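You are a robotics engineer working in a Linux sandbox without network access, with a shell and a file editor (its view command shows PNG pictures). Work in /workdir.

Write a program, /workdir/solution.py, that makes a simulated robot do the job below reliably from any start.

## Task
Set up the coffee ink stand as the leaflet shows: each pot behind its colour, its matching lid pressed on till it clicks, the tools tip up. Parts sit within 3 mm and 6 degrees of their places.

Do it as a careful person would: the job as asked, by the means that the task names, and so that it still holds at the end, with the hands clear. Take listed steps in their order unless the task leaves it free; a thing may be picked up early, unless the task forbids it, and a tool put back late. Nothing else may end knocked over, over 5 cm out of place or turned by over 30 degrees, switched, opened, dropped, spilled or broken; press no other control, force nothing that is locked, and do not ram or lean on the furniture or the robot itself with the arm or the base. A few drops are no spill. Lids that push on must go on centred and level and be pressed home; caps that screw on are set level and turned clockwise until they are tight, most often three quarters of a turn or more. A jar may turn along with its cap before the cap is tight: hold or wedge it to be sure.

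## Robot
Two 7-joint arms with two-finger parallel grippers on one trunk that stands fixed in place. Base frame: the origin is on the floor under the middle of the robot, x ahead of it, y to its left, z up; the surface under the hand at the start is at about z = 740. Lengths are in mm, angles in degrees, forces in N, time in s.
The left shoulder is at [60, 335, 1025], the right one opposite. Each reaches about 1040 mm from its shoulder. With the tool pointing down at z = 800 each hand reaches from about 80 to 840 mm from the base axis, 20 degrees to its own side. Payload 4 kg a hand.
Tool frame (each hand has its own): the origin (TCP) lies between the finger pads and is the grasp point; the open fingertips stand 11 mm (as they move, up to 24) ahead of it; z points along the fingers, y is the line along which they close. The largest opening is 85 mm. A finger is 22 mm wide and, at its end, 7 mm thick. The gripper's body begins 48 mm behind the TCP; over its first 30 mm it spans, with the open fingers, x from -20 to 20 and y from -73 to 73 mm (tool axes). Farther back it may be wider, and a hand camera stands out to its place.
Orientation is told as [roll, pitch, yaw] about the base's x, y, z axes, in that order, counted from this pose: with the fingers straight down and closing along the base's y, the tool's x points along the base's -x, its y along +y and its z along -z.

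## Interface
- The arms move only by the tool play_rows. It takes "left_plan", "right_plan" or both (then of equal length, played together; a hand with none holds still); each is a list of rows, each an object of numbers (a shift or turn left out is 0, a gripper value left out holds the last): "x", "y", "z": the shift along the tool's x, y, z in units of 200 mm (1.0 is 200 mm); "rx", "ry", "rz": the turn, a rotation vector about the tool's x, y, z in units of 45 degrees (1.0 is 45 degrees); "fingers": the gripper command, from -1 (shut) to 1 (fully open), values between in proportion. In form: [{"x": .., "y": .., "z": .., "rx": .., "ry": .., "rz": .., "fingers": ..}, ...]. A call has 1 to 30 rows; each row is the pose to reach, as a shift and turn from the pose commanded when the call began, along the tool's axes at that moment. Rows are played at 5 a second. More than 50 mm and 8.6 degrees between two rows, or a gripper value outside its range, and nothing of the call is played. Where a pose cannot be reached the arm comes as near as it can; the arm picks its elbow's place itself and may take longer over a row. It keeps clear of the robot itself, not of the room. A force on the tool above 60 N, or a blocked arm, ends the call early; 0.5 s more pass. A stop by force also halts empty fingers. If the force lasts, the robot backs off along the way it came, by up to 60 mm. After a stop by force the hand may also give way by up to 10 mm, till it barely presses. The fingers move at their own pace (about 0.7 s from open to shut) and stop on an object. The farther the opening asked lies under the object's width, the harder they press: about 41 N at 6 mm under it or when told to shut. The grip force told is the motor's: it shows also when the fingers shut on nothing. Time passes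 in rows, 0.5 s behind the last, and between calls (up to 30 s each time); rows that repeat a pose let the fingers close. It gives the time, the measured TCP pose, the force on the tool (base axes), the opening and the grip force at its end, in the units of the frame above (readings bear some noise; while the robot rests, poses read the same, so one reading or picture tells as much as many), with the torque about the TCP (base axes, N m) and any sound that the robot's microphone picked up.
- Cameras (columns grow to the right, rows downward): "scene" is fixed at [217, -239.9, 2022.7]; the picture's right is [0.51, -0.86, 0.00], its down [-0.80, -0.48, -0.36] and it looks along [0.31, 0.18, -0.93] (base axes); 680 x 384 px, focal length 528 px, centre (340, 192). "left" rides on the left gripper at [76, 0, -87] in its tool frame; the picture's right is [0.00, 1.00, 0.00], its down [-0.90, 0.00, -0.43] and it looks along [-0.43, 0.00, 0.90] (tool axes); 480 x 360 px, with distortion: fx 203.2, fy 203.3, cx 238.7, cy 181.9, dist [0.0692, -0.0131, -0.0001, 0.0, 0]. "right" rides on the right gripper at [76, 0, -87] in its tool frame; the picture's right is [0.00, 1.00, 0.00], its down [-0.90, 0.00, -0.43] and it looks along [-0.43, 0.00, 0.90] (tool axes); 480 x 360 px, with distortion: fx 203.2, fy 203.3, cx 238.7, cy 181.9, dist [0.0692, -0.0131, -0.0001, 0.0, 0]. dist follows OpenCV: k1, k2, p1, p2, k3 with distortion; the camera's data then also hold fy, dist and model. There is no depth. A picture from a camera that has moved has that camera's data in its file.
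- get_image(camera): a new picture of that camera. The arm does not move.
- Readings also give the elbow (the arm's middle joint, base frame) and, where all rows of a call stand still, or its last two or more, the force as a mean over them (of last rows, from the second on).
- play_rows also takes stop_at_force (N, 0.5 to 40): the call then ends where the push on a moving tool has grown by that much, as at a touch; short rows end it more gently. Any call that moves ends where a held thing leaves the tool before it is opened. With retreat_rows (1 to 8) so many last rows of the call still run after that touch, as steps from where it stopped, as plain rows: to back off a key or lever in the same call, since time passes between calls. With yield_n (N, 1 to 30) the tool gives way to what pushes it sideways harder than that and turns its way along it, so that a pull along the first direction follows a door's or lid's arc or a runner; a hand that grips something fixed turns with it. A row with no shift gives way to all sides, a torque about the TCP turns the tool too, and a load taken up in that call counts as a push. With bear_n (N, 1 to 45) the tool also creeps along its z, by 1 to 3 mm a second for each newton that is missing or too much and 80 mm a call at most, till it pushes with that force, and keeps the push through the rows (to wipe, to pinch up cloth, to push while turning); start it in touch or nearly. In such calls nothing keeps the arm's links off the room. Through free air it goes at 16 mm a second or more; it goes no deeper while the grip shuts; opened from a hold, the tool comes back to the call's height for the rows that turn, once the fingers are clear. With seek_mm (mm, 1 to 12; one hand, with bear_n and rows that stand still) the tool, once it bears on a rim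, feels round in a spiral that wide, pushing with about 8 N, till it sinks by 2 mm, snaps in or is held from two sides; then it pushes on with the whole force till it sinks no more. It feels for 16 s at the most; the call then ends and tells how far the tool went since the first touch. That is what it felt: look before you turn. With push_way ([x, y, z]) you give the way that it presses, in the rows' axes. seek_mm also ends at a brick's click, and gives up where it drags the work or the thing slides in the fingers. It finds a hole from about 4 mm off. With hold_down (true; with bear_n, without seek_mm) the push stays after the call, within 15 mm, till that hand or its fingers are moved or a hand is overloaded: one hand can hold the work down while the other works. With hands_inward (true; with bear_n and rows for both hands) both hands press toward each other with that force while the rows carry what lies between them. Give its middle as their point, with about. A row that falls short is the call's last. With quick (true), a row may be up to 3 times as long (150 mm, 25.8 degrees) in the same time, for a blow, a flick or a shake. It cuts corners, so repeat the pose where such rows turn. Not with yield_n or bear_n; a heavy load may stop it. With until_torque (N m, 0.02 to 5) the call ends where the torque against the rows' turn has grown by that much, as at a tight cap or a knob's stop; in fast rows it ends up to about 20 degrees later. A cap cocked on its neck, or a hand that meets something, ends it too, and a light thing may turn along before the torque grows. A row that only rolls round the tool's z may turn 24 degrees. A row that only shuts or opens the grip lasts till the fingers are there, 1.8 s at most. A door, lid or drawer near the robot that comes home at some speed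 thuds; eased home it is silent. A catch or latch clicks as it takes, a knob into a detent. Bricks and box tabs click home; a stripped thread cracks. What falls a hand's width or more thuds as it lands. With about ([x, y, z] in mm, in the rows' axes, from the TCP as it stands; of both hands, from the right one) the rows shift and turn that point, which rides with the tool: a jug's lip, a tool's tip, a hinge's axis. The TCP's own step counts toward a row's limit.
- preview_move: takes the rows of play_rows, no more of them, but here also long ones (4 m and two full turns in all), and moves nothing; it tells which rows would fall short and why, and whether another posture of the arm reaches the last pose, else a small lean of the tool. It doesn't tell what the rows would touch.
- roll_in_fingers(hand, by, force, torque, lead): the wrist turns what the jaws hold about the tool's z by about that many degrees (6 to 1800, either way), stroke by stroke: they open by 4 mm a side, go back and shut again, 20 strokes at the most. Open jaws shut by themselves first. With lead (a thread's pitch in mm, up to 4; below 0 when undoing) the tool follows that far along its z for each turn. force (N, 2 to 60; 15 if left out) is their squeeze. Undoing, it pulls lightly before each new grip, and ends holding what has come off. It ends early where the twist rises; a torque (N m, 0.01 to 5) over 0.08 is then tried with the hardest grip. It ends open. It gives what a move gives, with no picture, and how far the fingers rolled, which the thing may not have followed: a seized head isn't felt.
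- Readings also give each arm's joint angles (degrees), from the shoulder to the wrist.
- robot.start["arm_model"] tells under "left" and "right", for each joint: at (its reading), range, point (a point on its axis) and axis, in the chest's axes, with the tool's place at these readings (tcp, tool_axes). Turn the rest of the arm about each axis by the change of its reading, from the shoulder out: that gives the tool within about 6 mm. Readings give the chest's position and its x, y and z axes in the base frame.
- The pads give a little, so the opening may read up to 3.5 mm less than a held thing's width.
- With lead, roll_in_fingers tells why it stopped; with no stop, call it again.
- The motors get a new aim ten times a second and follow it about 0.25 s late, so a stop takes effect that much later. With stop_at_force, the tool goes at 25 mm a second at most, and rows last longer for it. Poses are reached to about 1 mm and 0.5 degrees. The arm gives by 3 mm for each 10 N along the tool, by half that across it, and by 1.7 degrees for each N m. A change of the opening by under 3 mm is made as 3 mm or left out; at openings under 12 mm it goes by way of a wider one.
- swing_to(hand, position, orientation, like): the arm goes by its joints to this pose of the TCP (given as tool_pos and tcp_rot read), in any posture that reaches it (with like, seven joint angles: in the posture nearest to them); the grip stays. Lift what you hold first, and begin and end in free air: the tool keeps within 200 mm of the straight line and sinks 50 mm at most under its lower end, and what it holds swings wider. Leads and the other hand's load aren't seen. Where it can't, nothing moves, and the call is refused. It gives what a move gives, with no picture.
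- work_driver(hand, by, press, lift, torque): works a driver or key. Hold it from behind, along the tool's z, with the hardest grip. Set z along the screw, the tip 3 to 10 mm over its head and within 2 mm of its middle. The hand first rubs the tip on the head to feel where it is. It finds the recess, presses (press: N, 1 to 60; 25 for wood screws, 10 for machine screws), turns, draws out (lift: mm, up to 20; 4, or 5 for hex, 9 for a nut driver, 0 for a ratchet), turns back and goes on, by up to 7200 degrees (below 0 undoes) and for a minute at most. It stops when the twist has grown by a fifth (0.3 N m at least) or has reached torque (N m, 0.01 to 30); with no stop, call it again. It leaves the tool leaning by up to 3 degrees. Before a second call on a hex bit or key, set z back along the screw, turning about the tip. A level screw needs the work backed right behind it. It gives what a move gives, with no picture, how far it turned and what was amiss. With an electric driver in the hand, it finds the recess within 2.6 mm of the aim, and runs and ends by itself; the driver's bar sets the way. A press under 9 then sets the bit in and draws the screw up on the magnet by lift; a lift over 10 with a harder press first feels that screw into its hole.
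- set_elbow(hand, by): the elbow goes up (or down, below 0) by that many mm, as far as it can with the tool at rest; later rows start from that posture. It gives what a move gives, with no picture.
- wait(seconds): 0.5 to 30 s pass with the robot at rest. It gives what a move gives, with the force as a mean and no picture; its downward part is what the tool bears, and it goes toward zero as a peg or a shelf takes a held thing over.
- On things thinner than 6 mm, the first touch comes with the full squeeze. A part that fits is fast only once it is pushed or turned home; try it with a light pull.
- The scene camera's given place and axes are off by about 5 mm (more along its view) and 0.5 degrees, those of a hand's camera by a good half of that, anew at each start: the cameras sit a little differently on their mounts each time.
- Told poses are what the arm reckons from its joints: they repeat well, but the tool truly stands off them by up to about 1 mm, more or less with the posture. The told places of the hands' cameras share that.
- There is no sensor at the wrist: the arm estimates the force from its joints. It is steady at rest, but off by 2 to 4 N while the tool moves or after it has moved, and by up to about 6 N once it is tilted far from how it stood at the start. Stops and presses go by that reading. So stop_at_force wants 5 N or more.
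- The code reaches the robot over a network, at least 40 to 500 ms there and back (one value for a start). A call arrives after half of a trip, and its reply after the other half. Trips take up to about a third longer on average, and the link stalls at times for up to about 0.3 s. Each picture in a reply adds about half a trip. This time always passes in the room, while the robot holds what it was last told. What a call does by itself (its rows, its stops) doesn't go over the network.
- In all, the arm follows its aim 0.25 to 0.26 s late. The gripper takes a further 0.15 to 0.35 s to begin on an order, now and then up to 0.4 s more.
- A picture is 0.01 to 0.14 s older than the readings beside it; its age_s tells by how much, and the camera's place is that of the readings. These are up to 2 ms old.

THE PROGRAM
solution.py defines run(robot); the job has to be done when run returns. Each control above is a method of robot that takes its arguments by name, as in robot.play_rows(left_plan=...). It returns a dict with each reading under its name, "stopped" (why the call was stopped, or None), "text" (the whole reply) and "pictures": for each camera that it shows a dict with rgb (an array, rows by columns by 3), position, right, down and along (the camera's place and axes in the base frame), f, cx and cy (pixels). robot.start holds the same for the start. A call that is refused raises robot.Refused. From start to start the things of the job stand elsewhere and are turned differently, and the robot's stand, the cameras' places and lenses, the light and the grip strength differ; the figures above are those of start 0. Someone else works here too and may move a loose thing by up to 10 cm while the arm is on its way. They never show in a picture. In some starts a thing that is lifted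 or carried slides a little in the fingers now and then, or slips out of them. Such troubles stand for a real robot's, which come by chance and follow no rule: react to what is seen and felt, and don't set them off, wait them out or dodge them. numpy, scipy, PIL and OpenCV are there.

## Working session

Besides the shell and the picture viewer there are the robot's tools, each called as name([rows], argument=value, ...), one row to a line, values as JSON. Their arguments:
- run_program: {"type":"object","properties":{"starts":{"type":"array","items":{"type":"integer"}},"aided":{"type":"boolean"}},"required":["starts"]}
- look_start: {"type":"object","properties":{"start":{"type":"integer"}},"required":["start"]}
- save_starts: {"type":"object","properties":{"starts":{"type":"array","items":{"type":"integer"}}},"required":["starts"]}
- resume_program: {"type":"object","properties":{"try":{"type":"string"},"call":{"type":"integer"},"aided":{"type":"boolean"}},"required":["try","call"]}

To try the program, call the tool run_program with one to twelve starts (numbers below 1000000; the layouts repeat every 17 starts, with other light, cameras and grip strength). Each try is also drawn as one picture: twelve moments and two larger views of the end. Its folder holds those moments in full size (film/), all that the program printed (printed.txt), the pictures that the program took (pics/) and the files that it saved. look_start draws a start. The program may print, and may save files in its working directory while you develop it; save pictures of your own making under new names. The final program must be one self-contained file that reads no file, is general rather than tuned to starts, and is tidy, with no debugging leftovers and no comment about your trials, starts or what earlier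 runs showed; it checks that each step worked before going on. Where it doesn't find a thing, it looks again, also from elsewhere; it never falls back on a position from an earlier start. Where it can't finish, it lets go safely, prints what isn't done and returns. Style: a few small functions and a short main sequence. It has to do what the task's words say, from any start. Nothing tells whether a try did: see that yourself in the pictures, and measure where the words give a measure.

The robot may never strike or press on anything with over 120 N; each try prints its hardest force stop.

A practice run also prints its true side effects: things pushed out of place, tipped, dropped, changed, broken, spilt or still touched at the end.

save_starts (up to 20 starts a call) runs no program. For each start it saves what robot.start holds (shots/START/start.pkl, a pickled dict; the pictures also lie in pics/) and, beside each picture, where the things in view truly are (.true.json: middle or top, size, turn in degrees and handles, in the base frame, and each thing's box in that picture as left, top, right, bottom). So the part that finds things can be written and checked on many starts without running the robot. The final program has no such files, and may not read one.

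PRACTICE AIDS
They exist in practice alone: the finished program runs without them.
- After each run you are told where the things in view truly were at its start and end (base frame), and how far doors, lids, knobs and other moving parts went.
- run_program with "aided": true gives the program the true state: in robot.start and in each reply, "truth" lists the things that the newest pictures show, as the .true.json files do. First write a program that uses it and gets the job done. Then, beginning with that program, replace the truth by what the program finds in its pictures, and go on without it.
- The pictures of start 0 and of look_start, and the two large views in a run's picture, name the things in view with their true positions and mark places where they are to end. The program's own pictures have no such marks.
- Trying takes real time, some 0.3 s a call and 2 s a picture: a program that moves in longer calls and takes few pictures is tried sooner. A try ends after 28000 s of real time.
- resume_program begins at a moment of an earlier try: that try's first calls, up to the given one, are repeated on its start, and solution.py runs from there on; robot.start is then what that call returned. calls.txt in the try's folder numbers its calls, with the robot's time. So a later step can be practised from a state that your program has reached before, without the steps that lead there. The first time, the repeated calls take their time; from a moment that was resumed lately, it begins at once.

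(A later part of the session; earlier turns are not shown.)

```bash
cd /workdir && cat src/p1_geometry.py src/p2_kit.py src/p3_vision.py
```

```text
"""Sets up the coffee ink stand in the leaflet's order: pots, lids, posts, rail, tools.

Parts are found by their colours and measured by fitting their outlines to the pictures of the hand
cameras. Poses are 4x4 matrices in mm; the origin of a part is the middle of its foot.
"""
from dataclasses import dataclass, field
from itertools import product

import cv2
import numpy as np
from numpy.linalg import inv, norm
from scipy.ndimage import gaussian_filter1d
from scipy.optimize import least_squares, linear_sum_assignment
from scipy.spatial.transform import Rotation


class Trouble(Exception):
    """A step did not work."""


# ---------------------------------------------------------------- geometry

def frame(x=0.0, y=0.0, z=0.0, roll=0.0, pitch=0.0, yaw=0.0):
    pose = np.eye(4)
    pose[:3, :3] = Rotation.from_euler("xyz", [roll, pitch, yaw], degrees=True).as_matrix()
    pose[:3, 3] = x, y, z
    return pose


def place_of(pose):
    return pose[:3, 3]


def angles_of(pose):
    return Rotation.from_matrix(pose[:3, :3]).as_euler("xyz", degrees=True)


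def lean_of(pose):
    return np.degrees(np.arccos(np.clip(pose[2, 2], -1, 1)))


def raised(pose, height):
    return frame(z=height) @ pose


def apply(pose, points):
    return points @ pose[:3, :3].T + place_of(pose)


def span(low, high, step):
    return np.linspace(low, high, int(round((high - low) / step)) + 1)


def grid(xs, ys, zs):
    return np.stack(np.meshgrid(xs, ys, zs), -1).reshape(-1, 3).astype(float)


def arc(radius, z, start=-180, end=180, centre=(0, 0), step=12):
    turn = np.radians(span(start, end, step))
    return np.c_[centre[0] + radius * np.cos(turn), centre[1] + radius * np.sin(turn), z + 0 * turn]


def line(start, end, step=3):
    return np.linspace(start, end, int(norm(np.subtract(end, start)) / step) + 2)


def rectangle(half_x, half_y, z, step=5):
    corners = [(half_x, half_y, z), (-half_x, half_y, z), (-half_x, -half_y, z), (half_x, -half_y, z)]
    return [line(corners[k - 1], corners[k], step) for k in range(4)]


# ---------------------------------------------------------------- the kit

TABLE_HEIGHT, MAT_THICKNESS, BASE_HEIGHT = 740, 9, 22
INKS = ("black", "red", "orange", "yellow")
POCKET_X, POCKET_YS, POCKET_RADIUS = -24, (-82.5, -27.5, 27.5, 82.5), 18.6
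RACK_X, RACK_HOLES = 34, {-92: 4.5, -48: 6.1, 0: 5.1, 48: 7.8, 92: 4.5}


@dataclass(eq=False)
class Shape:
    """How a thing looks. The x axis of a round one is taken to face the camera."""
    spots: list                                 # (colour, points that show it)
    edges: list                                 # polylines along its visible edges
    walls: list = field(default_factory=list)   # (radius, bottom, top) of a round thing
    skin: str = "anything"                      # its edges count only next to this colour

    def between(self, low, high):
        """What is left to see between two heights."""
        def kept(points):
            return points[(points[:, 2] >= low) & (points[:, 2] <= high)]

        return Shape([(colour, kept(points)) for colour, points in self.spots if len(kept(points))],
                     [kept(curve) for curve in self.edges if len(kept(curve)) > 1],
                     [(radius, max(bottom, low), min(top, high)) for radius, bottom, top in self.walls
                      if bottom < high and top > low], self.skin)


def rack_holes(x, z):
    return [arc(radius, z, centre=(x, y), step=18) for y, radius in RACK_HOLES.items()]


def pot_shape(ink):
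    return Shape([(ink, np.vstack([arc(17.4, z, -40, 40, step=20) for z in (20, 24)])),
                  ("white", np.vstack([arc(14.2, 38, step=30), arc(16, 33, -60, 60, step=20)])),
                  ("not white", arc(6, 36, step=60))],
                 [arc(14.7, 38, 100, 260), arc(13, 38), arc(17.4, 28.1, -66, 66), arc(17.4, 15.4, -66, 66)],
                 [(17.4, 15, 28)])


def lid_shape(ink):
    return Shape([(ink, np.vstack([arc(6, 12, step=90), arc(15, 12, step=30), arc(18.5, 4, -40, 40, step=20)])),
                  ("not " + ink, arc(23, 12, 75, 285, step=15))],
                 [arc(18.4, 11.7, 90, 270, step=8), arc(18.4, 0.3, -60, 60, step=8)],
                 [(18.4, 1, 11)])


def rod_shape(colour, walls, top_radius):
    on = [grid(0.8 * radius, [-radius / 2, radius / 2], span(low + 2, high - 2, 6)) for radius, low, high in walls]
    beside = [grid(0, [-radius - 4, radius + 4], span(low + 2, high - 2, 6)) for radius, low, high in walls]
    ends = [arc(walls[0][0], walls[0][1], -72, 72, step=8), arc(top_radius, walls[-1][2], -72, 72, step=8)]
    return Shape([(colour, np.vstack(on)), ("not " + colour, np.vstack(beside))], ends, walls)


def post_shape():
    body = rod_shape("brass", [(7.8, 12, 54)], 7.8)
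    return Shape(body.spots, body.edges + [arc(3.4, 65.7, 110, 250, step=16)], body.walls + [(3.7, 1, 7), (3.7, 58, 65)])


def tool_shape(colour, walls, neck_radius):
    handle, neck = rod_shape(colour, walls, neck_radius), walls[-1][2]
    return Shape(handle.spots, handle.edges, walls + [(neck_radius, neck + 1, neck + 14)])


def fork_shape():
    profile = [(0, 0), (4, 0), (7.2, 5), (6.5, 62), (6.1, 73), (4.2, 93), (10.8, 107), (11, 118), (10, 144)]
    edges = [line((face, side * y0, z0), (face, side * y1, z1), 2)
             for face in (-1.4, 1.4) for side in (-1, 1) for (y0, z0), (y1, z1) in zip(profile, profile[1:])]
    return Shape([("white", np.vstack([grid(0, [-2.5, 2.5], span(3, 99, 6)), grid(0, [-8, 0, 8], [109, 115])])),
                  ("not white", np.vstack([grid(0, [-11, 11], span(3, 93, 6)), grid(0, [-15, 15], [105, 112])]))], edges)


BASE = Shape([("brown", grid([-48, 5, 20, 48], span(-108, 108, 36), BASE_HEIGHT)),
              ("mat", np.vstack(rectangle(80, 141, 11, step=30))),
              ("not brown", np.vstack(rectangle(66, 127, 11, step=30)))],
             rectangle(54, 115, BASE_HEIGHT) + rack_holes(RACK_X, BASE_HEIGHT)
             + [arc(POCKET_RADIUS, BASE_HEIGHT, centre=(POCKET_X, y)) for y in POCKET_YS], skin="brown")
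RAIL = Shape([("brown", grid([-9, 0, 9], [-103, -75, -62, -24, 24, 62, 75, 103], 10)),
              ("not brown", grid([-28, 28], span(-100, 100, 25), 5)),
              ("not brown", grid([-9, 0, 9], [-118, 118], 5))],
             rectangle(14, 108, 10) + rack_holes(0, 10), skin="brown")
POST = post_shape()
PEN = tool_shape("green", [(4.8, 2, 45), (5.25, 45, 126.5)], 3.1)
BRUSH = tool_shape("blue", [(4.0, 2, 45), (4.15, 45, 117.7)], 3.2)
FORK = fork_shape()


@dataclass(eq=False)
class Kind:
    """How one kind of part is handled."""
    width: float            # between the fingers
    height: float
    grip: tuple             # height of the grip on the part, and how far ahead of the TCP it lies
    pitch: float            # of the hand
    lift: float             # of its foot above the mat while it is carried
    depth: float            # how far it goes down into or onto its seat
    rests: tuple = (0,)     # heights of its foot above the mat at which it may stand ready
    sunk: tuple = (0, 0)    # how much of it is hidden where it stands ready, and in its seat
    play: float = 3         # how far its middle may be seen off its place
    thickness: float = 0    # of a long part that lies on its side

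    @property
    def stuck_above(self):
        """Higher than this over its seat, the part rests on a rim."""
        return max(3, self.depth / 10)


POT_KIND = Kind(35, 38, (26, 17), -15, 54, 14, (0, -MAT_THICKNESS, 8, BASE_HEIGHT), (0, 14))
LID_KIND = Kind(37, 12, (3, 23), -8, 62, 7, (0, -MAT_THICKNESS, BASE_HEIGHT), play=3.5)
POST_KIND = Kind(16, 66, (39, 10), -30, 50, 12, (2, BASE_HEIGHT), (12, 12), thickness=16)
RAIL_KIND = Kind(28, 10, (-4, 24), 0, 90, 12, (8, 0), thickness=10)
PEN_KIND = Kind(11, 154, (106, 6), -30, 90, 66, (0, BASE_HEIGHT), (45, 68), play=2.5, thickness=10.5)
BRUSH_KIND = Kind(9, 158, (106, 6), -30, 90, 66, (0, BASE_HEIGHT), (45, 68), play=2.5, thickness=8.5)
FORK_KIND = Kind(22, 152, (117, 6), -30, 90, 66, (0, BASE_HEIGHT), (45, 68), play=2, thickness=3)


@dataclass(eq=False)
class Part:
    name: str
    shape: Shape
    kind: Kind
    seat: np.ndarray        # its pose in the base's frame
    onto: "Part" = None     # the part that takes it


def leaflet_steps(pockets):
    """The parts in the order in which they go on; pockets gives the y of each ink's pocket."""
    base = Part("base", BASE, None, frame())
    pots = {ink: Part(f"{ink} pot", pot_shape(ink), POT_KIND, frame(POCKET_X, pockets[ink], 8), base) for ink in INKS}
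    lids = [Part(f"{ink} lid", lid_shape(ink), LID_KIND, pot.seat @ frame(z=31), pot) for ink, pot in pots.items()]
    posts = [Part(f"{side} post", POST, POST_KIND, frame(RACK_X, y, 10), base) for side, y in (("right", -92), ("left", 92))]
    rail = Part("rail", RAIL, RAIL_KIND, frame(RACK_X, 0, 64), base)
    tools = [Part("pen", PEN, PEN_KIND, frame(RACK_X, -48, 8), rail),
             Part("brush", BRUSH, BRUSH_KIND, frame(RACK_X, 0, 8), rail),
             Part("fork", FORK, FORK_KIND, frame(RACK_X, 48, 8), rail)]
    return [*pots.values(), *lids, *posts, rail, *tools]


# ---------------------------------------------------------------- seeing

MAT_COLOUR = np.array([97, 127, 109])


def colour_masks(rgb, balance):
    """Which pixels show which colour; brightness is judged against the mat's."""
    smooth = cv2.GaussianBlur(rgb, (0, 0), 0.7)
    glaring = smooth > 248
    balanced = np.where(glaring, smooth, np.minimum(smooth * balance, 255)).astype(np.float32)
    hue, saturation, value = cv2.split(cv2.cvtColor(balanced / 255, cv2.COLOR_RGB2HSV))
    hue = (hue + 60) % 360 - 60

    def tone(low, high, least):
        return (hue > low) & (hue < high) & (saturation > least)

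    mat = tone(75, 195, 0.1)
    value = value / (np.median(value[mat]) if mat.any() else 0.5)
    amber = np.where(glaring[..., 0], 47, 38)   # overexposed orange turns yellowish
    return {"mat": mat & (value > 0.45),
            "black": (value < 0.75) & (saturation * value < np.where(value < 0.4, 0.17, 0.11)),
            "white": (value > 0.8) & (saturation < 0.3) & ~(mat & (saturation > 0.14)),
            "brown": tone(0, 32, 0.18) & (saturation < 0.72) & (value < 1.5),
            "red": tone(-20, 14, 0.45) & (value > 0.5),
            "orange": tone(16, amber, 0.59) & (value > 0.6),
            "yellow": tone(amber, 68, 0.5) & (value > 0.8),
            "brass": tone(25, 75, 0.6) & (value < 1.5),
            "glinting brass": tone(43, 75, 0.42),
            "green": tone(85, 145, 0.42),
            "glinting green": tone(105, 135, 0.31) & (value > 1),
            "blue": tone(200, 250, 0.35)}


def camera_pose(picture):
    pose = np.eye(4)
    pose[:3] = np.column_stack([picture[key] for key in ("right", "down", "along", "position")])
    return pose


class View:
    """A picture of a hand camera, with the camera's pose and the pixels that the gripper leaves clear."""

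    def __init__(self, picture, hand):
        self.pose = camera_pose(picture) @ hand.mount
        self.focal = np.array([picture["f"], picture.get("fy", picture["f"])])
        self.centre = np.array([picture["cx"], picture["cy"]])
        self.bend = picture.get("dist", (0, 0))[:2]
        self.rgb = np.asarray(picture["rgb"], np.float32)
        self.clear = np.zeros(self.rgb.shape[:2], np.uint8)
        self.clear[4:-45, 4:-4] = 1
        self.hide_gripper(hand)
        self.masks = colour_masks(self.rgb, hand.balance)
        self.masks.update({"not " + colour: ~mask for colour, mask in self.masks.items()}, anything=self.clear > 0)

    def hide(self, points, margin=0):
        hull = cv2.convexHull(self.pixels(points).astype(np.int32))
        cv2.fillConvexPoly(self.clear, hull, 0)
        cv2.polylines(self.clear, [hull], True, 0, 1 + 2 * margin)

    def hide_gripper(self, hand):
        gap = hand.opening / 2
        tip = 32.5 - np.sqrt(57.15 ** 2 - (gap - 5) ** 2)
        finger = [(12, gap - 1, tip - 1), (12, gap + 9, tip - 1), (12, gap + 18, tip + 45), (12, gap - 1, tip + 70)]
        links = [(19, gap, tip + 42), (14, gap + 34, tip + 40), (19, 2, 85), (14, 90, 80)]
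        for corners in (finger, links):
            for side in (-1, 1):
                self.hide(apply(hand.pose, np.vstack([np.multiply(corners, (face, side, 1)) for face in (-1, 1)])))

    def bridge_glints(self, colour):
        """Counts the bright streak along a lying rod as its colour."""
        mask = self.masks[colour] | self.masks.get("glinting " + colour, False)
        mask = cv2.morphologyEx(np.uint8(mask), cv2.MORPH_CLOSE, np.ones((9, 9))) > 0
        self.masks.update({colour: mask, "not " + colour: ~mask})

    def pixels(self, points, remount=np.eye(4)):
        local = apply(inv(self.pose @ remount), points)
        flat = local[..., :2] / np.maximum(local[..., 2:], 1)
        square = np.minimum((flat ** 2).sum(-1, keepdims=True), 3)
        return flat * (1 + self.bend[0] * square + self.bend[1] * square ** 2) * self.focal + self.centre

    def shows(self, colour, pixels):
        mask = self.masks[colour]
        column, row = np.moveaxis(np.clip(pixels + 0.5, 0, np.subtract(mask.shape[::-1], 1)).astype(int), -1, 0)
        return mask[row, column] & (self.clear[row, column] > 0)

    def edge_offsets(self, pixels, normals, reach):
        """How far along each normal the clearest nearby edge lies; NaN where there is none."""
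        steps = span(-reach - 2, reach + 2, 0.25)
        probes = (pixels[:, None] + steps[:, None] * normals[:, None]).astype(np.float32)
        profile = cv2.remap(self.rgb, probes[..., 0], probes[..., 1], cv2.INTER_CUBIC, borderMode=cv2.BORDER_REPLICATE)
        slope = norm(gaussian_filter1d(profile, 2.5, axis=1, order=1), axis=2) * 4
        peaks = (slope >= np.roll(slope, 1, 1)) & (slope > np.roll(slope, -1, 1)) & (abs(steps) <= reach) & (slope > 6)
        best = (peaks * slope * np.exp(-(steps / reach) ** 2)).argmax(1)
        return np.where(peaks.any(1), steps[best], np.nan)


def eye_bearing(shape, pose, shifts, view):
    """Direction (as a complex number) in which a round part sees the camera, for each shift of it."""
    eye = apply(inv(pose), place_of(view.pose)) - shifts
    return eye[..., 0] + 1j * eye[..., 1] if shape.walls else np.ones(eye.shape[:-1])


def turned(points, bearing):
    flat = (points[..., 0] + 1j * points[..., 1]) * np.exp(1j * np.angle(bearing))
    return np.stack(np.broadcast_arrays(flat.real, flat.imag, points[..., 2]), -1)


def likeness(shape, pose, shifts, views):
    """How well the views show the shape's colours (0 to 1), for each shift along the pose's axes."""
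    score = np.ones(len(shifts))
    for colour, points in shape.spots:
        alive = score > 0.25
        hits = seen = 0
        for view in views:
            bearing = eye_bearing(shape, pose, shifts[alive, None], view)
            pixels = view.pixels(apply(pose, turned(points, bearing) + shifts[alive, None]))
            hits = hits + view.shows(colour, pixels).mean(1)
            seen = seen + view.shows("anything", pixels).mean(1)
        score[alive] *= hits / np.maximum(seen, 0.6 * len(views))
        score[~alive] = 0
    return score ** (1 / len(shape.spots))


def best_match(shape, poses, shifts, views):
    """The shifted pose at which the colours agree best, and how well they do."""
    scores = np.array([likeness(shape, pose, shifts, views) for pose in poses])
    which, best = np.unravel_index(scores.argmax(), scores.shape)
    plateau = (scores[which] > scores.max() - 0.02) & (norm(shifts - shifts[best], axis=1) < 15)
    return poses[which] @ frame(*shifts[plateau].mean(0)), scores.max()


def sighted_edges(shape, pose, view, reach):
    """Points of the outline that are in view, the pixels where edges lie near them, and their normals."""
    bearing = eye_bearing(shape, pose, np.zeros(3), view)
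    curves = list(shape.edges)
    for radius, bottom, top in shape.walls:
        x = radius * min(radius / abs(bearing), 0.9)
        y = np.sqrt(radius ** 2 - x ** 2)
        curves += [line((x, side * y, bottom), (x, side * y, top), 2) for side in (-1, 1)]
    ends = turned(np.vstack([np.stack([curve[:-1], curve[1:]], 1) for curve in curves]), bearing)
    pixels = view.pixels(apply(pose, ends))
    normals = (pixels[:, 1] - pixels[:, 0])[:, ::-1] * (1, -1)
    normals /= norm(normals, axis=1, keepdims=True) + 1e-9
    middles = pixels.mean(1)
    found = middles + normals * view.edge_offsets(middles, normals, reach)[:, None]
    clear = view.shows("anything", middles) & np.any([view.shows(shape.skin, middles + k * normals) for k in (-3, 3)], 0)
    return ends.mean(1)[clear], found[clear], normals[clear]


def agreement(shape, pose, view):
    """The share of the outline in view that lies on an edge of the picture."""
    points, found, _ = sighted_edges(shape, pose, view, 2.5)
    return (norm(view.pixels(apply(pose, points)) - found, axis=1) < 1.3).sum() / max(len(points), 20)


def adjust(shape, pose, views, slack, reaches):
    """Lays the outline on the pictures' edges. Slack tells how far the pose (six values: shifts and turns
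    along its own axes) and the camera's mount (six more) may be off. Gives the pose and the mount's change."""
    slack = np.asarray(slack, float)
    scale = np.diag(slack)[:, slack > 0]

    def changed(guess):
        change = scale @ guess
        return pose @ frame(*change[:6]), frame(*change[6:])

    def misses(guess, sightings, reach):
        moved, remount = changed(guess)
        gaps = np.concatenate([((view.pixels(apply(moved, points), remount) - found) * normals).sum(1)
                               for view, (points, found, normals) in zip(views, sightings)])
        gaps = np.nan_to_num(gaps) / (reach / 4)
        return np.r_[np.sign(gaps) * np.sqrt(np.log1p(gaps ** 2)), guess]

    guess = np.zeros(scale.shape[1])
    for reach in reaches:
        moved, remount = changed(guess)
        sightings = [sighted_edges(shape, view.pose @ inv(view.pose @ remount) @ moved, view, reach) for view in views]
        guess = least_squares(misses, guess, args=(sightings, reach), max_nfev=12).x
    return changed(guess)


def fit(shape, pose, views, slack, reaches=(6, 4, 2.5, 2)):
    return adjust(shape, pose, views, slack, reaches)[0]
```

```bash
cd /workdir && cat src/p4_hand.py src/p5_find.py
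```

```text
# ---------------------------------------------------------------- the hands

FINGERS_DOWN = np.diag([-1.0, 1.0, -1.0, 1.0])
ELBOW_OUT = [-10, 25, -45, 82, 18, 78, 145]     # joint angles of a posture that leaves the wrist free to turn
HAND_LENGTH, ARM_LENGTH = 310, 715              # from the wrist to the TCP, and at most to the shoulder
FREE_HEIGHT = 215                               # above the mat, the open fingers pass over the whole kit


class Hand:
    """One arm with its camera. In a hand's pose z points away from the fingertips."""

    def __init__(self, robot, side):
        self.robot, self.side, self.sign = robot, side, 1 if side == "left" else -1
        self.mount = frame()        # correction of the camera's told pose
        self.balance = np.ones(3)   # gains that take the camera's colour cast out
        self.base = None            # the stand's base, as this arm reckons it
        self.clicked = False        # whether a click was heard while it moved
        self.read(robot.start)
        self.aim = self.pose
        self.eye = inv(self.pose) @ camera_pose(robot.start["pictures"][side])
        self.shoulder = np.add(robot.start["chest position"], (60, self.sign * 335, 0))

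    def read(self, reply):
        self.pose = frame(*reply[f"{self.side}_tool_pos"], *reply[f"{self.side}_tcp_rot"])
        self.opening = reply[f"{self.side}_grip_width"]
        self.clicked |= any(text.startswith("heard") and ("snap" in text or "click" in text)
                            for text in reply["text"].splitlines())

    def order(self, control, **arguments):
        try:
            reply = control(**arguments)
        except self.robot.Refused as refusal:
            raise Trouble(f"a move of the {self.side} arm was refused") from refusal
        self.read(reply)
        return reply

    def look(self):
        picture = self.robot.get_image(camera=self.side)["pictures"][self.side]
        self.pose = camera_pose(picture) @ inv(self.eye)
        return View(picture, self)

    def swing(self, goal):
        self.order(self.robot.swing_to, hand=self.side, position=place_of(goal).tolist(),
                   orientation=angles_of(goal).tolist(), like=ELBOW_OUT)
        self.aim = self.pose

    def move(self, goal, opening=None, step=40, touch=None, dwell=1):
        """Goes straight to the goal. With touch (N), tells whether that force ended the move."""
        start = self.aim
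        change = FINGERS_DOWN @ inv(start) @ goal @ FINGERS_DOWN
        shift, turn = place_of(change), Rotation.from_matrix(change[:3, :3]).as_rotvec(degrees=True)
        count = int(np.clip(np.ceil(max(norm(shift) / step, norm(turn) / 8)), 1, 30 - dwell))
        fingers = {} if opening is None else {"fingers": opening / 42.5 - 1}
        rows = [dict(zip(("x", "y", "z", "rx", "ry", "rz"), (share * np.r_[shift / 200, turn / 45]).tolist()), **fingers)
                for share in np.minimum(np.arange(1, count + dwell + 1) / count, 1)]
        reply = self.order(self.robot.play_rows, **{f"{self.side}_plan": rows}, **({"stop_at_force": touch} if touch else {}))
        stopped = reply["stopped"] or ("out of reach" if "out of reach" in reply["text"] else "")
        self.aim = self.pose if stopped else goal
        if stopped and "as was asked" not in stopped:
            raise Trouble(f"the {self.side} arm fell short ({stopped.split(';')[0]})")
        if not touch and norm(place_of(goal) - place_of(self.pose)) > 12:
            raise Trouble(f"the {self.side} arm is held up")
        return bool(stopped)

    def settle(self, goal, point=np.zeros(3), **options):
        """Goes to the goal and takes out what the arm misses it by, judged at a point that rides with the hand."""
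        if self.move(goal, **options):
            raise Trouble(f"something is in the {self.side} hand's way")
        for _ in range(3):
            miss = np.r_[apply(goal, point) - apply(self.pose, point), angles_of(goal @ inv(self.pose))]
            if (abs(miss) < (0.45, 0.45, 1, 0.2, 0.2, 0.3)).all():
                break
            self.aim = self.pose
            self.move(goal)

    def rise(self, height, **options):
        return self.move(raised(self.aim, height), **options)

    def fingers(self, opening, dwell=0):
        self.move(self.aim, opening, dwell=dwell)

    def above(self, pose, height):
        return self.within_reach(raised(pose, self.base[2, 3] + height - pose[2, 3]))

    def travel(self, x, y, pitch=-25, yaw=0):
        """Goes up and then, with open fingers, across to a place above the kit."""
        if self.aim[2, 3] < self.base[2, 3] + FREE_HEIGHT - 10:
            self.move(self.above(self.aim, FREE_HEIGHT))
        self.move(self.above(frame(x, y, pitch=pitch, yaw=yaw), FREE_HEIGHT), opening=85)

    def swing_over(self, goal):
        """Goes up and then to above the goal by the joints, so that a wide turn does not wind up the wrist."""
        self.move(self.above(self.aim, FREE_HEIGHT + 50))
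        try:
            self.swing(self.above(goal, FREE_HEIGHT + 50))
        except Trouble:
            for stop in (frame(*place_of(goal), yaw=90 * self.sign), goal):
                self.move(self.above(stop, FREE_HEIGHT + 50))

    def within_reach(self, goal):
        """The goal, drawn towards the shoulder at its height as far as the arm's length calls for."""
        wrist = apply(goal, np.array([0, 0, HAND_LENGTH])) - self.shoulder
        spare = np.sqrt(ARM_LENGTH ** 2 - wrist[2] ** 2) / norm(wrist[:2]) - 1
        return frame(*wrist[:2] * min(spare, 0)) @ goal

    def park(self):
        x, y, _ = apply(self.base, np.array([-120, self.sign * 370, 0]))
        if norm(place_of(self.aim)[:2] - (x, y)) > 20:
            self.travel(x, y, pitch=-20)


def take_turn(hands, hand):
    """Makes this hand the working one, the first of the two, and gets the other out of its way."""
    hands.sort(key=lambda other: other is not hand)
    hands[1].park()


# ---------------------------------------------------------------- finding things

LOOKOUTS = [(-55, 220), (60, 140), (-110, 300), (60, 280), (-110, 100), (0, 20)]    # from the base, to the hand's side
SEARCH_AREA = grid(span(-230, 260, 3), span(-450, 450, 3), 0)                       # from the base


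def find_base(hands):
    """The rough pose of the stand's base."""
    poses = [frame(550, 0, TABLE_HEIGHT + MAT_THICKNESS, yaw=yaw) for yaw in span(-42, 42, 6)]
    shifts = grid(span(-300, 300, 5), span(-500, 500, 5), 0)
    for x, y in ((470, 200), (530, 180), (400, 350), (600, 300)):
        for hand in hands:
            hand.swing(frame(x, hand.sign * y, 1040, pitch=-10))
        pose, score = max((best_match(BASE, poses, shifts, [hand.look()]) for hand in hands), key=lambda match: match[1])
        if score > 0.8:
            return pose
    raise Trouble("the base was not found")


def calibrate(hand):
    """Looks at the base from several sides to learn its pose and how the camera sits on the hand."""
    for attempt in range(3):
        hand.travel(*apply(hand.base, np.array([-20 * attempt, 0, 0]))[:2], pitch=-15)
        views = [hand.look()]
        poses = [hand.base @ frame(yaw=yaw) for yaw in span(-8, 8, 2)]
        rough, score = best_match(BASE, poses, grid(span(-60, 60, 3), span(-60, 60, 3), 0), views)
        if score < 0.8:
            continue
        rough = fit(BASE, rough, views, [10, 10, 10, 0, 0, 4], (8, 6, 4, 2.5))
        for x, y, z, pitch, yaw in ((-10, 80, 105, 0, 90), (-10, 30, 100, -10, 45), (15, 40, 90, 0, 0),
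                                    (5, -40, 85, -25, 0), (-30, 40, 100, -15, -25)):
            hand.move(rough @ frame(x, hand.sign * y, z, pitch=pitch, yaw=hand.sign * yaw))
            views.append(hand.look())
        base, remount = adjust(BASE, rough, views, [10, 10, 10, 0.3, 0.3, 3, 4, 4, 4, 1, 1, 1], (14, 10, 7, 4, 2.5, 2, 2))
        for view in views:
            view.pose = view.pose @ remount
        if min(agreement(BASE, base, view) for view in views) > 0.7:
            gains = MAT_COLOUR / np.median(views[0].rgb[views[0].masks["mat"]], axis=0)
            hand.base, hand.mount, hand.balance = base, hand.mount @ remount, gains / gains.mean()
            return
    raise Trouble(f"the {hand.side} camera could not measure the base")


def read_labels(hand):
    """Which pocket lies behind which colour."""
    for y in (0, 40, -40):
        hand.move(hand.base @ frame(-70, y, 85, pitch=-25))
        view = hand.look()
        labels = [view.pixels(apply(hand.base, grid(-54, pocket + span(-9, 9, 3), [11, 13, 15]))) for pocket in POCKET_YS]
        votes = np.array([[view.shows(ink, label).mean() for label in labels] for ink in INKS])
        inks, pockets = linear_sum_assignment(votes, maximize=True)
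        if (votes[inks, pockets] > 0.4).sum() >= 3:
            return {INKS[ink]: POCKET_YS[pocket] for ink, pocket in zip(inks, pockets)}
    raise Trouble("the colour labels could not be read")


def stereo_views(hand, pose, ahead=-20):
    """Two pictures of a place, from its left and its right."""
    views = []
    for side in (hand.sign, -hand.sign):
        hand.travel(pose[0, 3] + ahead, pose[1, 3] + 60 * side)
        views.append(hand.look())
    return views


def confirmed(shape, pose, views):
    """Whether the views show both the outline and the colours of the shape at that pose."""
    return min(agreement(shape, pose, view) for view in views) + likeness(shape, pose, np.zeros((1, 3)), views)[0] > 1.48


def follow_base(hands):
    """Looks whether the base has been moved, and if so, where to."""
    known = hands[0].base
    hands[0].swing_over(known)
    views = stereo_views(hands[0], known)
    poses = [known @ frame(yaw=yaw) for yaw in span(-45, 45, 3)]
    rough, _ = best_match(BASE, poses, grid(span(-120, 120, 3), span(-120, 120, 3), 0), views)
    old, new = (fit(BASE, pose, views, [6, 6, 0, 0, 0, 3], (8, 6, 4, 2.5)) for pose in (known, rough))
    seen = new if agreement(BASE, new, views[0]) > agreement(BASE, old, views[0]) + 0.1 else old
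    if norm(place_of(seen) - place_of(known)) > 3:
        for hand in hands:
            hand.base = hand.base @ inv(known) @ seen


def measure_base(hand, views):
    return fit(BASE, hand.base, views, [2, 2, 1, 0, 0, 0.5], (4, 3, 2))


def measure_seat(hand, part, view):
    """The part's seat, measured afresh on the thing that is to take it."""
    shape = part.onto.shape
    slack = [1.5, 1.5, 0, 0, 0, 0] if shape.walls else [1.5, 1.5, 0.5, 0, 0, 0.5]
    pose = fit(shape, hand.base @ part.onto.seat, [view], slack, (5, 3, 2, 2))
    if agreement(shape, pose, view) < 0.45:
        raise Trouble(f"the {part.onto.name} is no longer where it was")
    return pose @ inv(part.onto.seat) @ part.seat


def fit_resting(hand, part, pose, views):
    """Measures a part that stands ready, and sets it on the surface that it is seen to stand on."""
    shape, turn = part.shape.between(part.kind.sunk[0], np.inf), 3 if part.kind is RAIL_KIND else 0
    pose = fit(shape, pose, views, [4, 4, 4, 0, 0, turn], (5, 3, 2))
    gap = min(np.subtract(part.kind.rests, (inv(hand.base) @ pose)[2, 3]), key=abs)
    return fit(shape, pose @ frame(z=gap), views, [4, 4, 0, 0, 0, turn], (5, 3, 2)) if abs(gap) < 4.5 else pose


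def spot(hand, part, lookout, ruled_out):
    """Where the part seems to be from one lookout, or None."""
    x, y = lookout
    hand.travel(*apply(hand.base, np.array([x, hand.sign * y, 0]))[:2], pitch=-30)
    area = SEARCH_AREA[SEARCH_AREA[:, 1] * hand.sign > -20]
    for place in ruled_out:
        area = area[norm(area[:, :2] - place[:2], axis=1) > 35]
    yaws = span(-40, 40, 5) if part.kind is RAIL_KIND else [0]
    poses = [hand.base @ frame(z=part.kind.rests[0], yaw=yaw) for yaw in yaws]
    pose, score = best_match(part.shape.between(part.kind.sunk[0], np.inf), poses, area, [hand.look()])
    return pose if score > 0.7 else None


def find(hands, part, done):
    """Looks for a loose part from one lookout after another."""
    shape = part.shape.between(part.kind.sunk[0], np.inf)
    nearby = grid(span(-30, 30, 2), span(-30, 30, 2), np.subtract(part.kind.rests, part.kind.rests[0]))
    twins = [place_of(twin.seat) for twin in done if twin.shape is part.shape]
    for hand, lookout in [(hand, lookout) for some in (LOOKOUTS[:2], LOOKOUTS[2:]) for hand in hands for lookout in some]:
        take_turn(hands, hand)
        guess = spot(hand, part, lookout, twins)
        if guess is None:
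            continue
        views = stereo_views(hand, guess)
        pose = fit_resting(hand, part, best_match(shape, [guess], nearby, views)[0], views)
        place = place_of(inv(hand.base) @ pose)
        if confirmed(shape, pose, views) and all(norm((place - twin)[:2]) > 12 for twin in twins):
            return pose, views
    raise Trouble(f"the {part.name} was not found")


def inspect(hand, part):
    """Looks at a part's seat. Tells whether the part sits right and, if it is there at all, its sighting."""
    shape = part.shape.between(part.kind.sunk[1], np.inf)
    for ahead in (-20, -60):
        views = stereo_views(hand, hand.base @ part.seat, ahead)
        guess = seat = measure_base(hand, views) @ part.seat
        if part.kind is FORK_KIND:
            leaning = [seat @ frame(pitch=lean) for lean in span(-9, 9, 0.5)]
            guess, _ = best_match(shape, leaning, grid(span(-2, 2, 1), 0, 0), views)
        pose = fit(shape, guess, views, [1.2, 1, 2, 0.5, 0.5, 0 if shape.walls else 1], (4, 3, 2))
        if confirmed(shape, pose, views):
            return sits_right(part, inv(seat) @ pose), (pose, views)
    return False, None


def sits_right(part, offset):
    middle = place_of(offset @ frame(z=part.kind.height / 2))
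    return norm(middle[:2]) < part.kind.play and abs(offset[2, 3]) < part.kind.stuck_above and lean_of(offset) < 4
```

```bash
cd /workdir && cat src/p6_work.py src/p8_job.py
```

```text
# ---------------------------------------------------------------- handling

LANE = 40       # parts are carried along the stand this far behind their seats
NUDGES = [(0, 0), (1.3, 0), (-1.3, 0), (0, 1.3), (0, -1.3), (2.6, 0), (-2.6, 0),
          (1.5, 1.5), (-1.5, -1.5), (1.5, -1.5), (-1.5, 1.5)]


def grip_on(hand, part, pose):
    """The hand's pose in the frame of a part that it is to take."""
    height, ahead = part.kind.grip
    if part.kind is RAIL_KIND:
        lean = np.interp(hand.sign * pose[1, 3], [40, 160], [30, 12])   # towards the shoulder, for reach
        lowest = 2 + 11 * np.sin(np.radians(lean)) - (inv(hand.base) @ pose)[2, 3]
        return frame(z=max(height, lowest), pitch=lean, yaw=90 * hand.sign) @ frame(z=ahead)
    return frame(z=height, pitch=part.kind.pitch) @ frame(z=ahead)


def roomiest_turn(pose, views):
    """Turns the pose of a round part so that the fingers come down on bare mat."""
    footprints = grid([-12, 0, 12], [-40, -34, -28, 28, 34, 40], 8)

    def room(yaw):
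        points = apply(pose @ frame(yaw=yaw), footprints)
        return np.any([view.shows("mat", view.pixels(points)) for view in views], 0).mean() - abs(yaw) / 200

    return pose @ frame(yaw=max(span(-45, 45, 15), key=room))


def holds(hand, part):
    return -4.5 < hand.opening - part.kind.width < 3


def pick(hand, part, pose, views):
    """Grips the part and gives its pose in the hand's frame."""
    shape = part.shape.between(part.kind.sunk[0], np.inf)
    if part.kind in (POT_KIND, LID_KIND):
        pose = roomiest_turn(pose, views)
    grip = grip_on(hand, part, pose)
    _, pitch, yaw = angles_of(pose @ grip)
    hand.travel(pose[0, 3] - 60, pose[1, 3], pitch, yaw)
    for height, options in ((65, {"opening": part.kind.width + 22}), (0, {"step": 5, "touch": 10})):
        hand.settle(raised(pose @ grip, height), **options)
        views = views + [hand.look()]
        pose = fit_resting(hand, part, pose, views)
        if agreement(shape, pose, views[-1]) < 0.6:
            raise Trouble(f"the {part.name} is no longer where it was")
    hand.settle(pose @ grip)
    hand.fingers(0)
    if not holds(hand, part):
        raise Trouble(f"the fingers did not get the {part.name}")
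    return inv(hand.pose) @ pose


def regauge(hand, part, hold, view):
    """The part's pose in the hand now; it may have slid."""
    if not holds(hand, part):
        raise Trouble(f"the {part.name} slipped out of the fingers")
    shape, pose = part.shape.between(0, 90), hand.pose @ hold
    slack = [0.7, 0.5, 2, 0.5, 0, 0.5] if part.kind is RAIL_KIND else [0.15, 0.7, 2, 0, 0, 0]
    fits = {slide: fit(shape, pose @ frame(z=-slide), [view], slack, (4, 3, 2)) for slide in range(0, 19, 3)}

    def merit(slide):
        colours = likeness(shape, fits[slide], np.zeros((1, 3)), [view])[0]
        return agreement(shape, fits[slide], view) + 0.3 * colours - 0.003 * slide

    return inv(hand.pose) @ fits[max(fits, key=merit)]


def carry(hand, part, hold, goal):
    """Lifts the held part and takes it along the lane till it is abreast of the goal."""
    lane = part.seat[0, 3] + LANE
    _, y, z = place_of(inv(hand.base) @ hand.pose @ hold)
    hand.rise(part.kind.lift - z, step=15)
    for along in (y, (inv(hand.base) @ goal)[1, 3]):
        now = regauge(hand, part, hold, hand.look())
        hand.move(hand.base @ frame(lane, along, part.kind.lift) @ inv(now), step=25)


def look_past(hand, part, hold):
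    """A picture in which the held part is blanked out."""
    view = hand.look()
    view.hide(apply(hand.pose @ regauge(hand, part, hold, view), np.vstack(part.shape.edges)), margin=8)
    return view


def insert(hand, part, hold, seat):
    """Lowers the held part into a seat; where it meets the rim, tries again a little aside."""
    now, depth = regauge(hand, part, hold, hand.look()), part.kind.depth
    hand.move(raised(seat, part.kind.lift - (inv(hand.base) @ seat)[2, 3]) @ inv(now), step=25)
    for x, y in NUDGES:
        now = regauge(hand, part, hold, hand.look())
        hand.settle(seat @ frame(x, y, depth + 6) @ inv(now), place_of(now), step=15)
        hand.rise(-(inv(seat) @ hand.pose @ hold)[2, 3] - 4, step=5, touch=7)
        if min((inv(seat) @ hand.pose @ held)[2, 3] for held in (hold, now)) < part.kind.stuck_above:
            return
        hand.move(seat @ frame(x, y, depth + 12) @ inv(now), step=10)
    raise Trouble(f"the {part.name} does not go into its place")


def let_go(hand, part):
    hand.fingers(part.kind.width + 11)
    hand.rise(30, step=15)


def deliver(hand, part, hold):
    carry(hand, part, hold, hand.base @ part.seat)
    insert(hand, part, hold, measure_seat(hand, part, look_past(hand, part, hold)))


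def transfer(hand, part, pose, views):
    """Takes a standing part to its seat and lets go of it there; failing that, puts it back."""
    hold = pick(hand, part, pose, views)
    home = hand.pose @ hold
    try:
        deliver(hand, part, hold)
    except Trouble:
        if holds(hand, part):
            carry(hand, part, hold, home)
            insert(hand, part, hold, home)
        raise
    finally:
        let_go(hand, part)


def press_lid(hand, lid):
    """Presses on the middle of a lid with the shut fingertips, harder each time, till it clicks."""
    hand.move(hand.base @ lid.seat @ frame(z=55), opening=0)
    hand.settle(hand.base @ lid.seat @ frame(z=46))
    for force in (12, 20, 28, 34, 40):
        hand.rise(-14 - 0.6 * force, step=4, touch=force)
        if hand.clicked:
            break
    hand.rise(40)
    if not hand.clicked:
        raise Trouble(f"the {lid.name} did not click")


def stand_upright(hand, fork):
    """Pinches the fork by its faces, sets it squarely on its foot in the middle of its hole and eases off."""
    pinch = frame(z=128, yaw=90 * hand.sign)
    grip = hand.base @ fork.seat @ pinch
    hand.travel(*place_of(grip)[:2], pitch=0, yaw=angles_of(grip)[2])
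    hand.move(raised(grip, 55), opening=50)
    grip = measure_base(hand, [hand.look()]) @ fork.seat @ pinch
    hand.settle(grip, step=5, touch=10)
    hand.fingers(12)
    hand.fingers(0)
    hand.settle(raised(grip, 3), place_of(inv(pinch)))
    hand.rise(-4, step=2, touch=5)
    hand.fingers(6, dwell=6)
    hand.fingers(14)
    hand.fingers(50)
    hand.rise(55, step=20)


def straighten(hands, fork):
    """The flat fork can lean in its round hole; stands it up till it stays upright."""
    for _ in range(12):
        right, sighting = inspect(hands[0], fork)
        if right or not sighting:
            return
        take_turn(hands, max(hands, key=lambda hand: hand.sign * (hand.base @ fork.seat)[1, 3]))
        stand_upright(hands[0], fork)


# ---------------------------------------------------------------- the job

def put_in(hands, part, done, sighting, lost):
    """One go at getting a part into its seat, from where it was sighted or from wherever it is found."""
    fallen = lost and part.kind.thickness and find_fallen(hands, part)
    if fallen:
        retrieve(hands, part, done, fallen)
    else:
        sighting = sighting or find(hands, part, done)
        transfer(hands[0], part, *sighting)
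    if part.kind is LID_KIND:
        press_lid(hands[0], part)
    if part.kind is FORK_KIND:
        straighten(hands, part)


def install(hands, part, done, sighting=None):
    """Puts one part in its place and makes sure by eye, and of a lid by ear, that it sits there."""
    for hand in hands:
        hand.clicked = False
    troubled = False
    for attempt in range(14):
        try:
            if troubled:
                follow_base(hands)
            else:
                put_in(hands, part, done, sighting, lost=attempt and not sighting)
            (right, sighting), troubled = inspect(hands[0], part), False
            if right and (part.kind is not LID_KIND or hands[0].clicked):
                return
        except Trouble as trouble:
            print(f"{part.name}: {trouble}; looking again")
            troubled = True
    raise Trouble(f"the {part.name} could not be put in its place")


def survey(hands):
    """Finds and measures the base, and gives the leaflet's steps for the colours on it."""
    base = find_base(hands)
    for hand in hands:
        hand.base = base
    for hand in hands[::-1]:
        take_turn(hands, hand)
        calibrate(hand)
    return leaflet_steps(read_labels(hands[0]))


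def still_right(hands, part, done):
    """A last look at a part. A tool that has shifted is set in again."""
    right, sighting = inspect(hands[0], part)
    if not right and part.onto.kind is RAIL_KIND:
        install(hands, part, done, sighting)
        return True
    return right


def withdraw(hand):
    try:
        if hand.base is not None:
            hand.park()
    except Trouble as trouble:
        print(f"The {hand.side} hand could not be parked: {trouble}.")


def run(robot):
    hands = [Hand(robot, "left"), Hand(robot, "right")]
    steps, done = leaflet_steps(dict(zip(INKS, POCKET_YS))), []
    try:
        steps = survey(hands)
        for part in steps:
            install(hands, part, done)
            done.append(part)
        for part in steps:
            if part.kind not in (POT_KIND, POST_KIND):      # the lids and the rail vouch for what is under them
                done.remove(part)
                done += [part] if still_right(hands, part, done) else []
    except Trouble as trouble:
        print(f"Stopped: {trouble}.")
    for hand in hands:
        withdraw(hand)
    left = [part.name for part in steps if part not in done]
    print(f"Not in place: {', '.join(left)}." if left else "The stand is set up.")
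```

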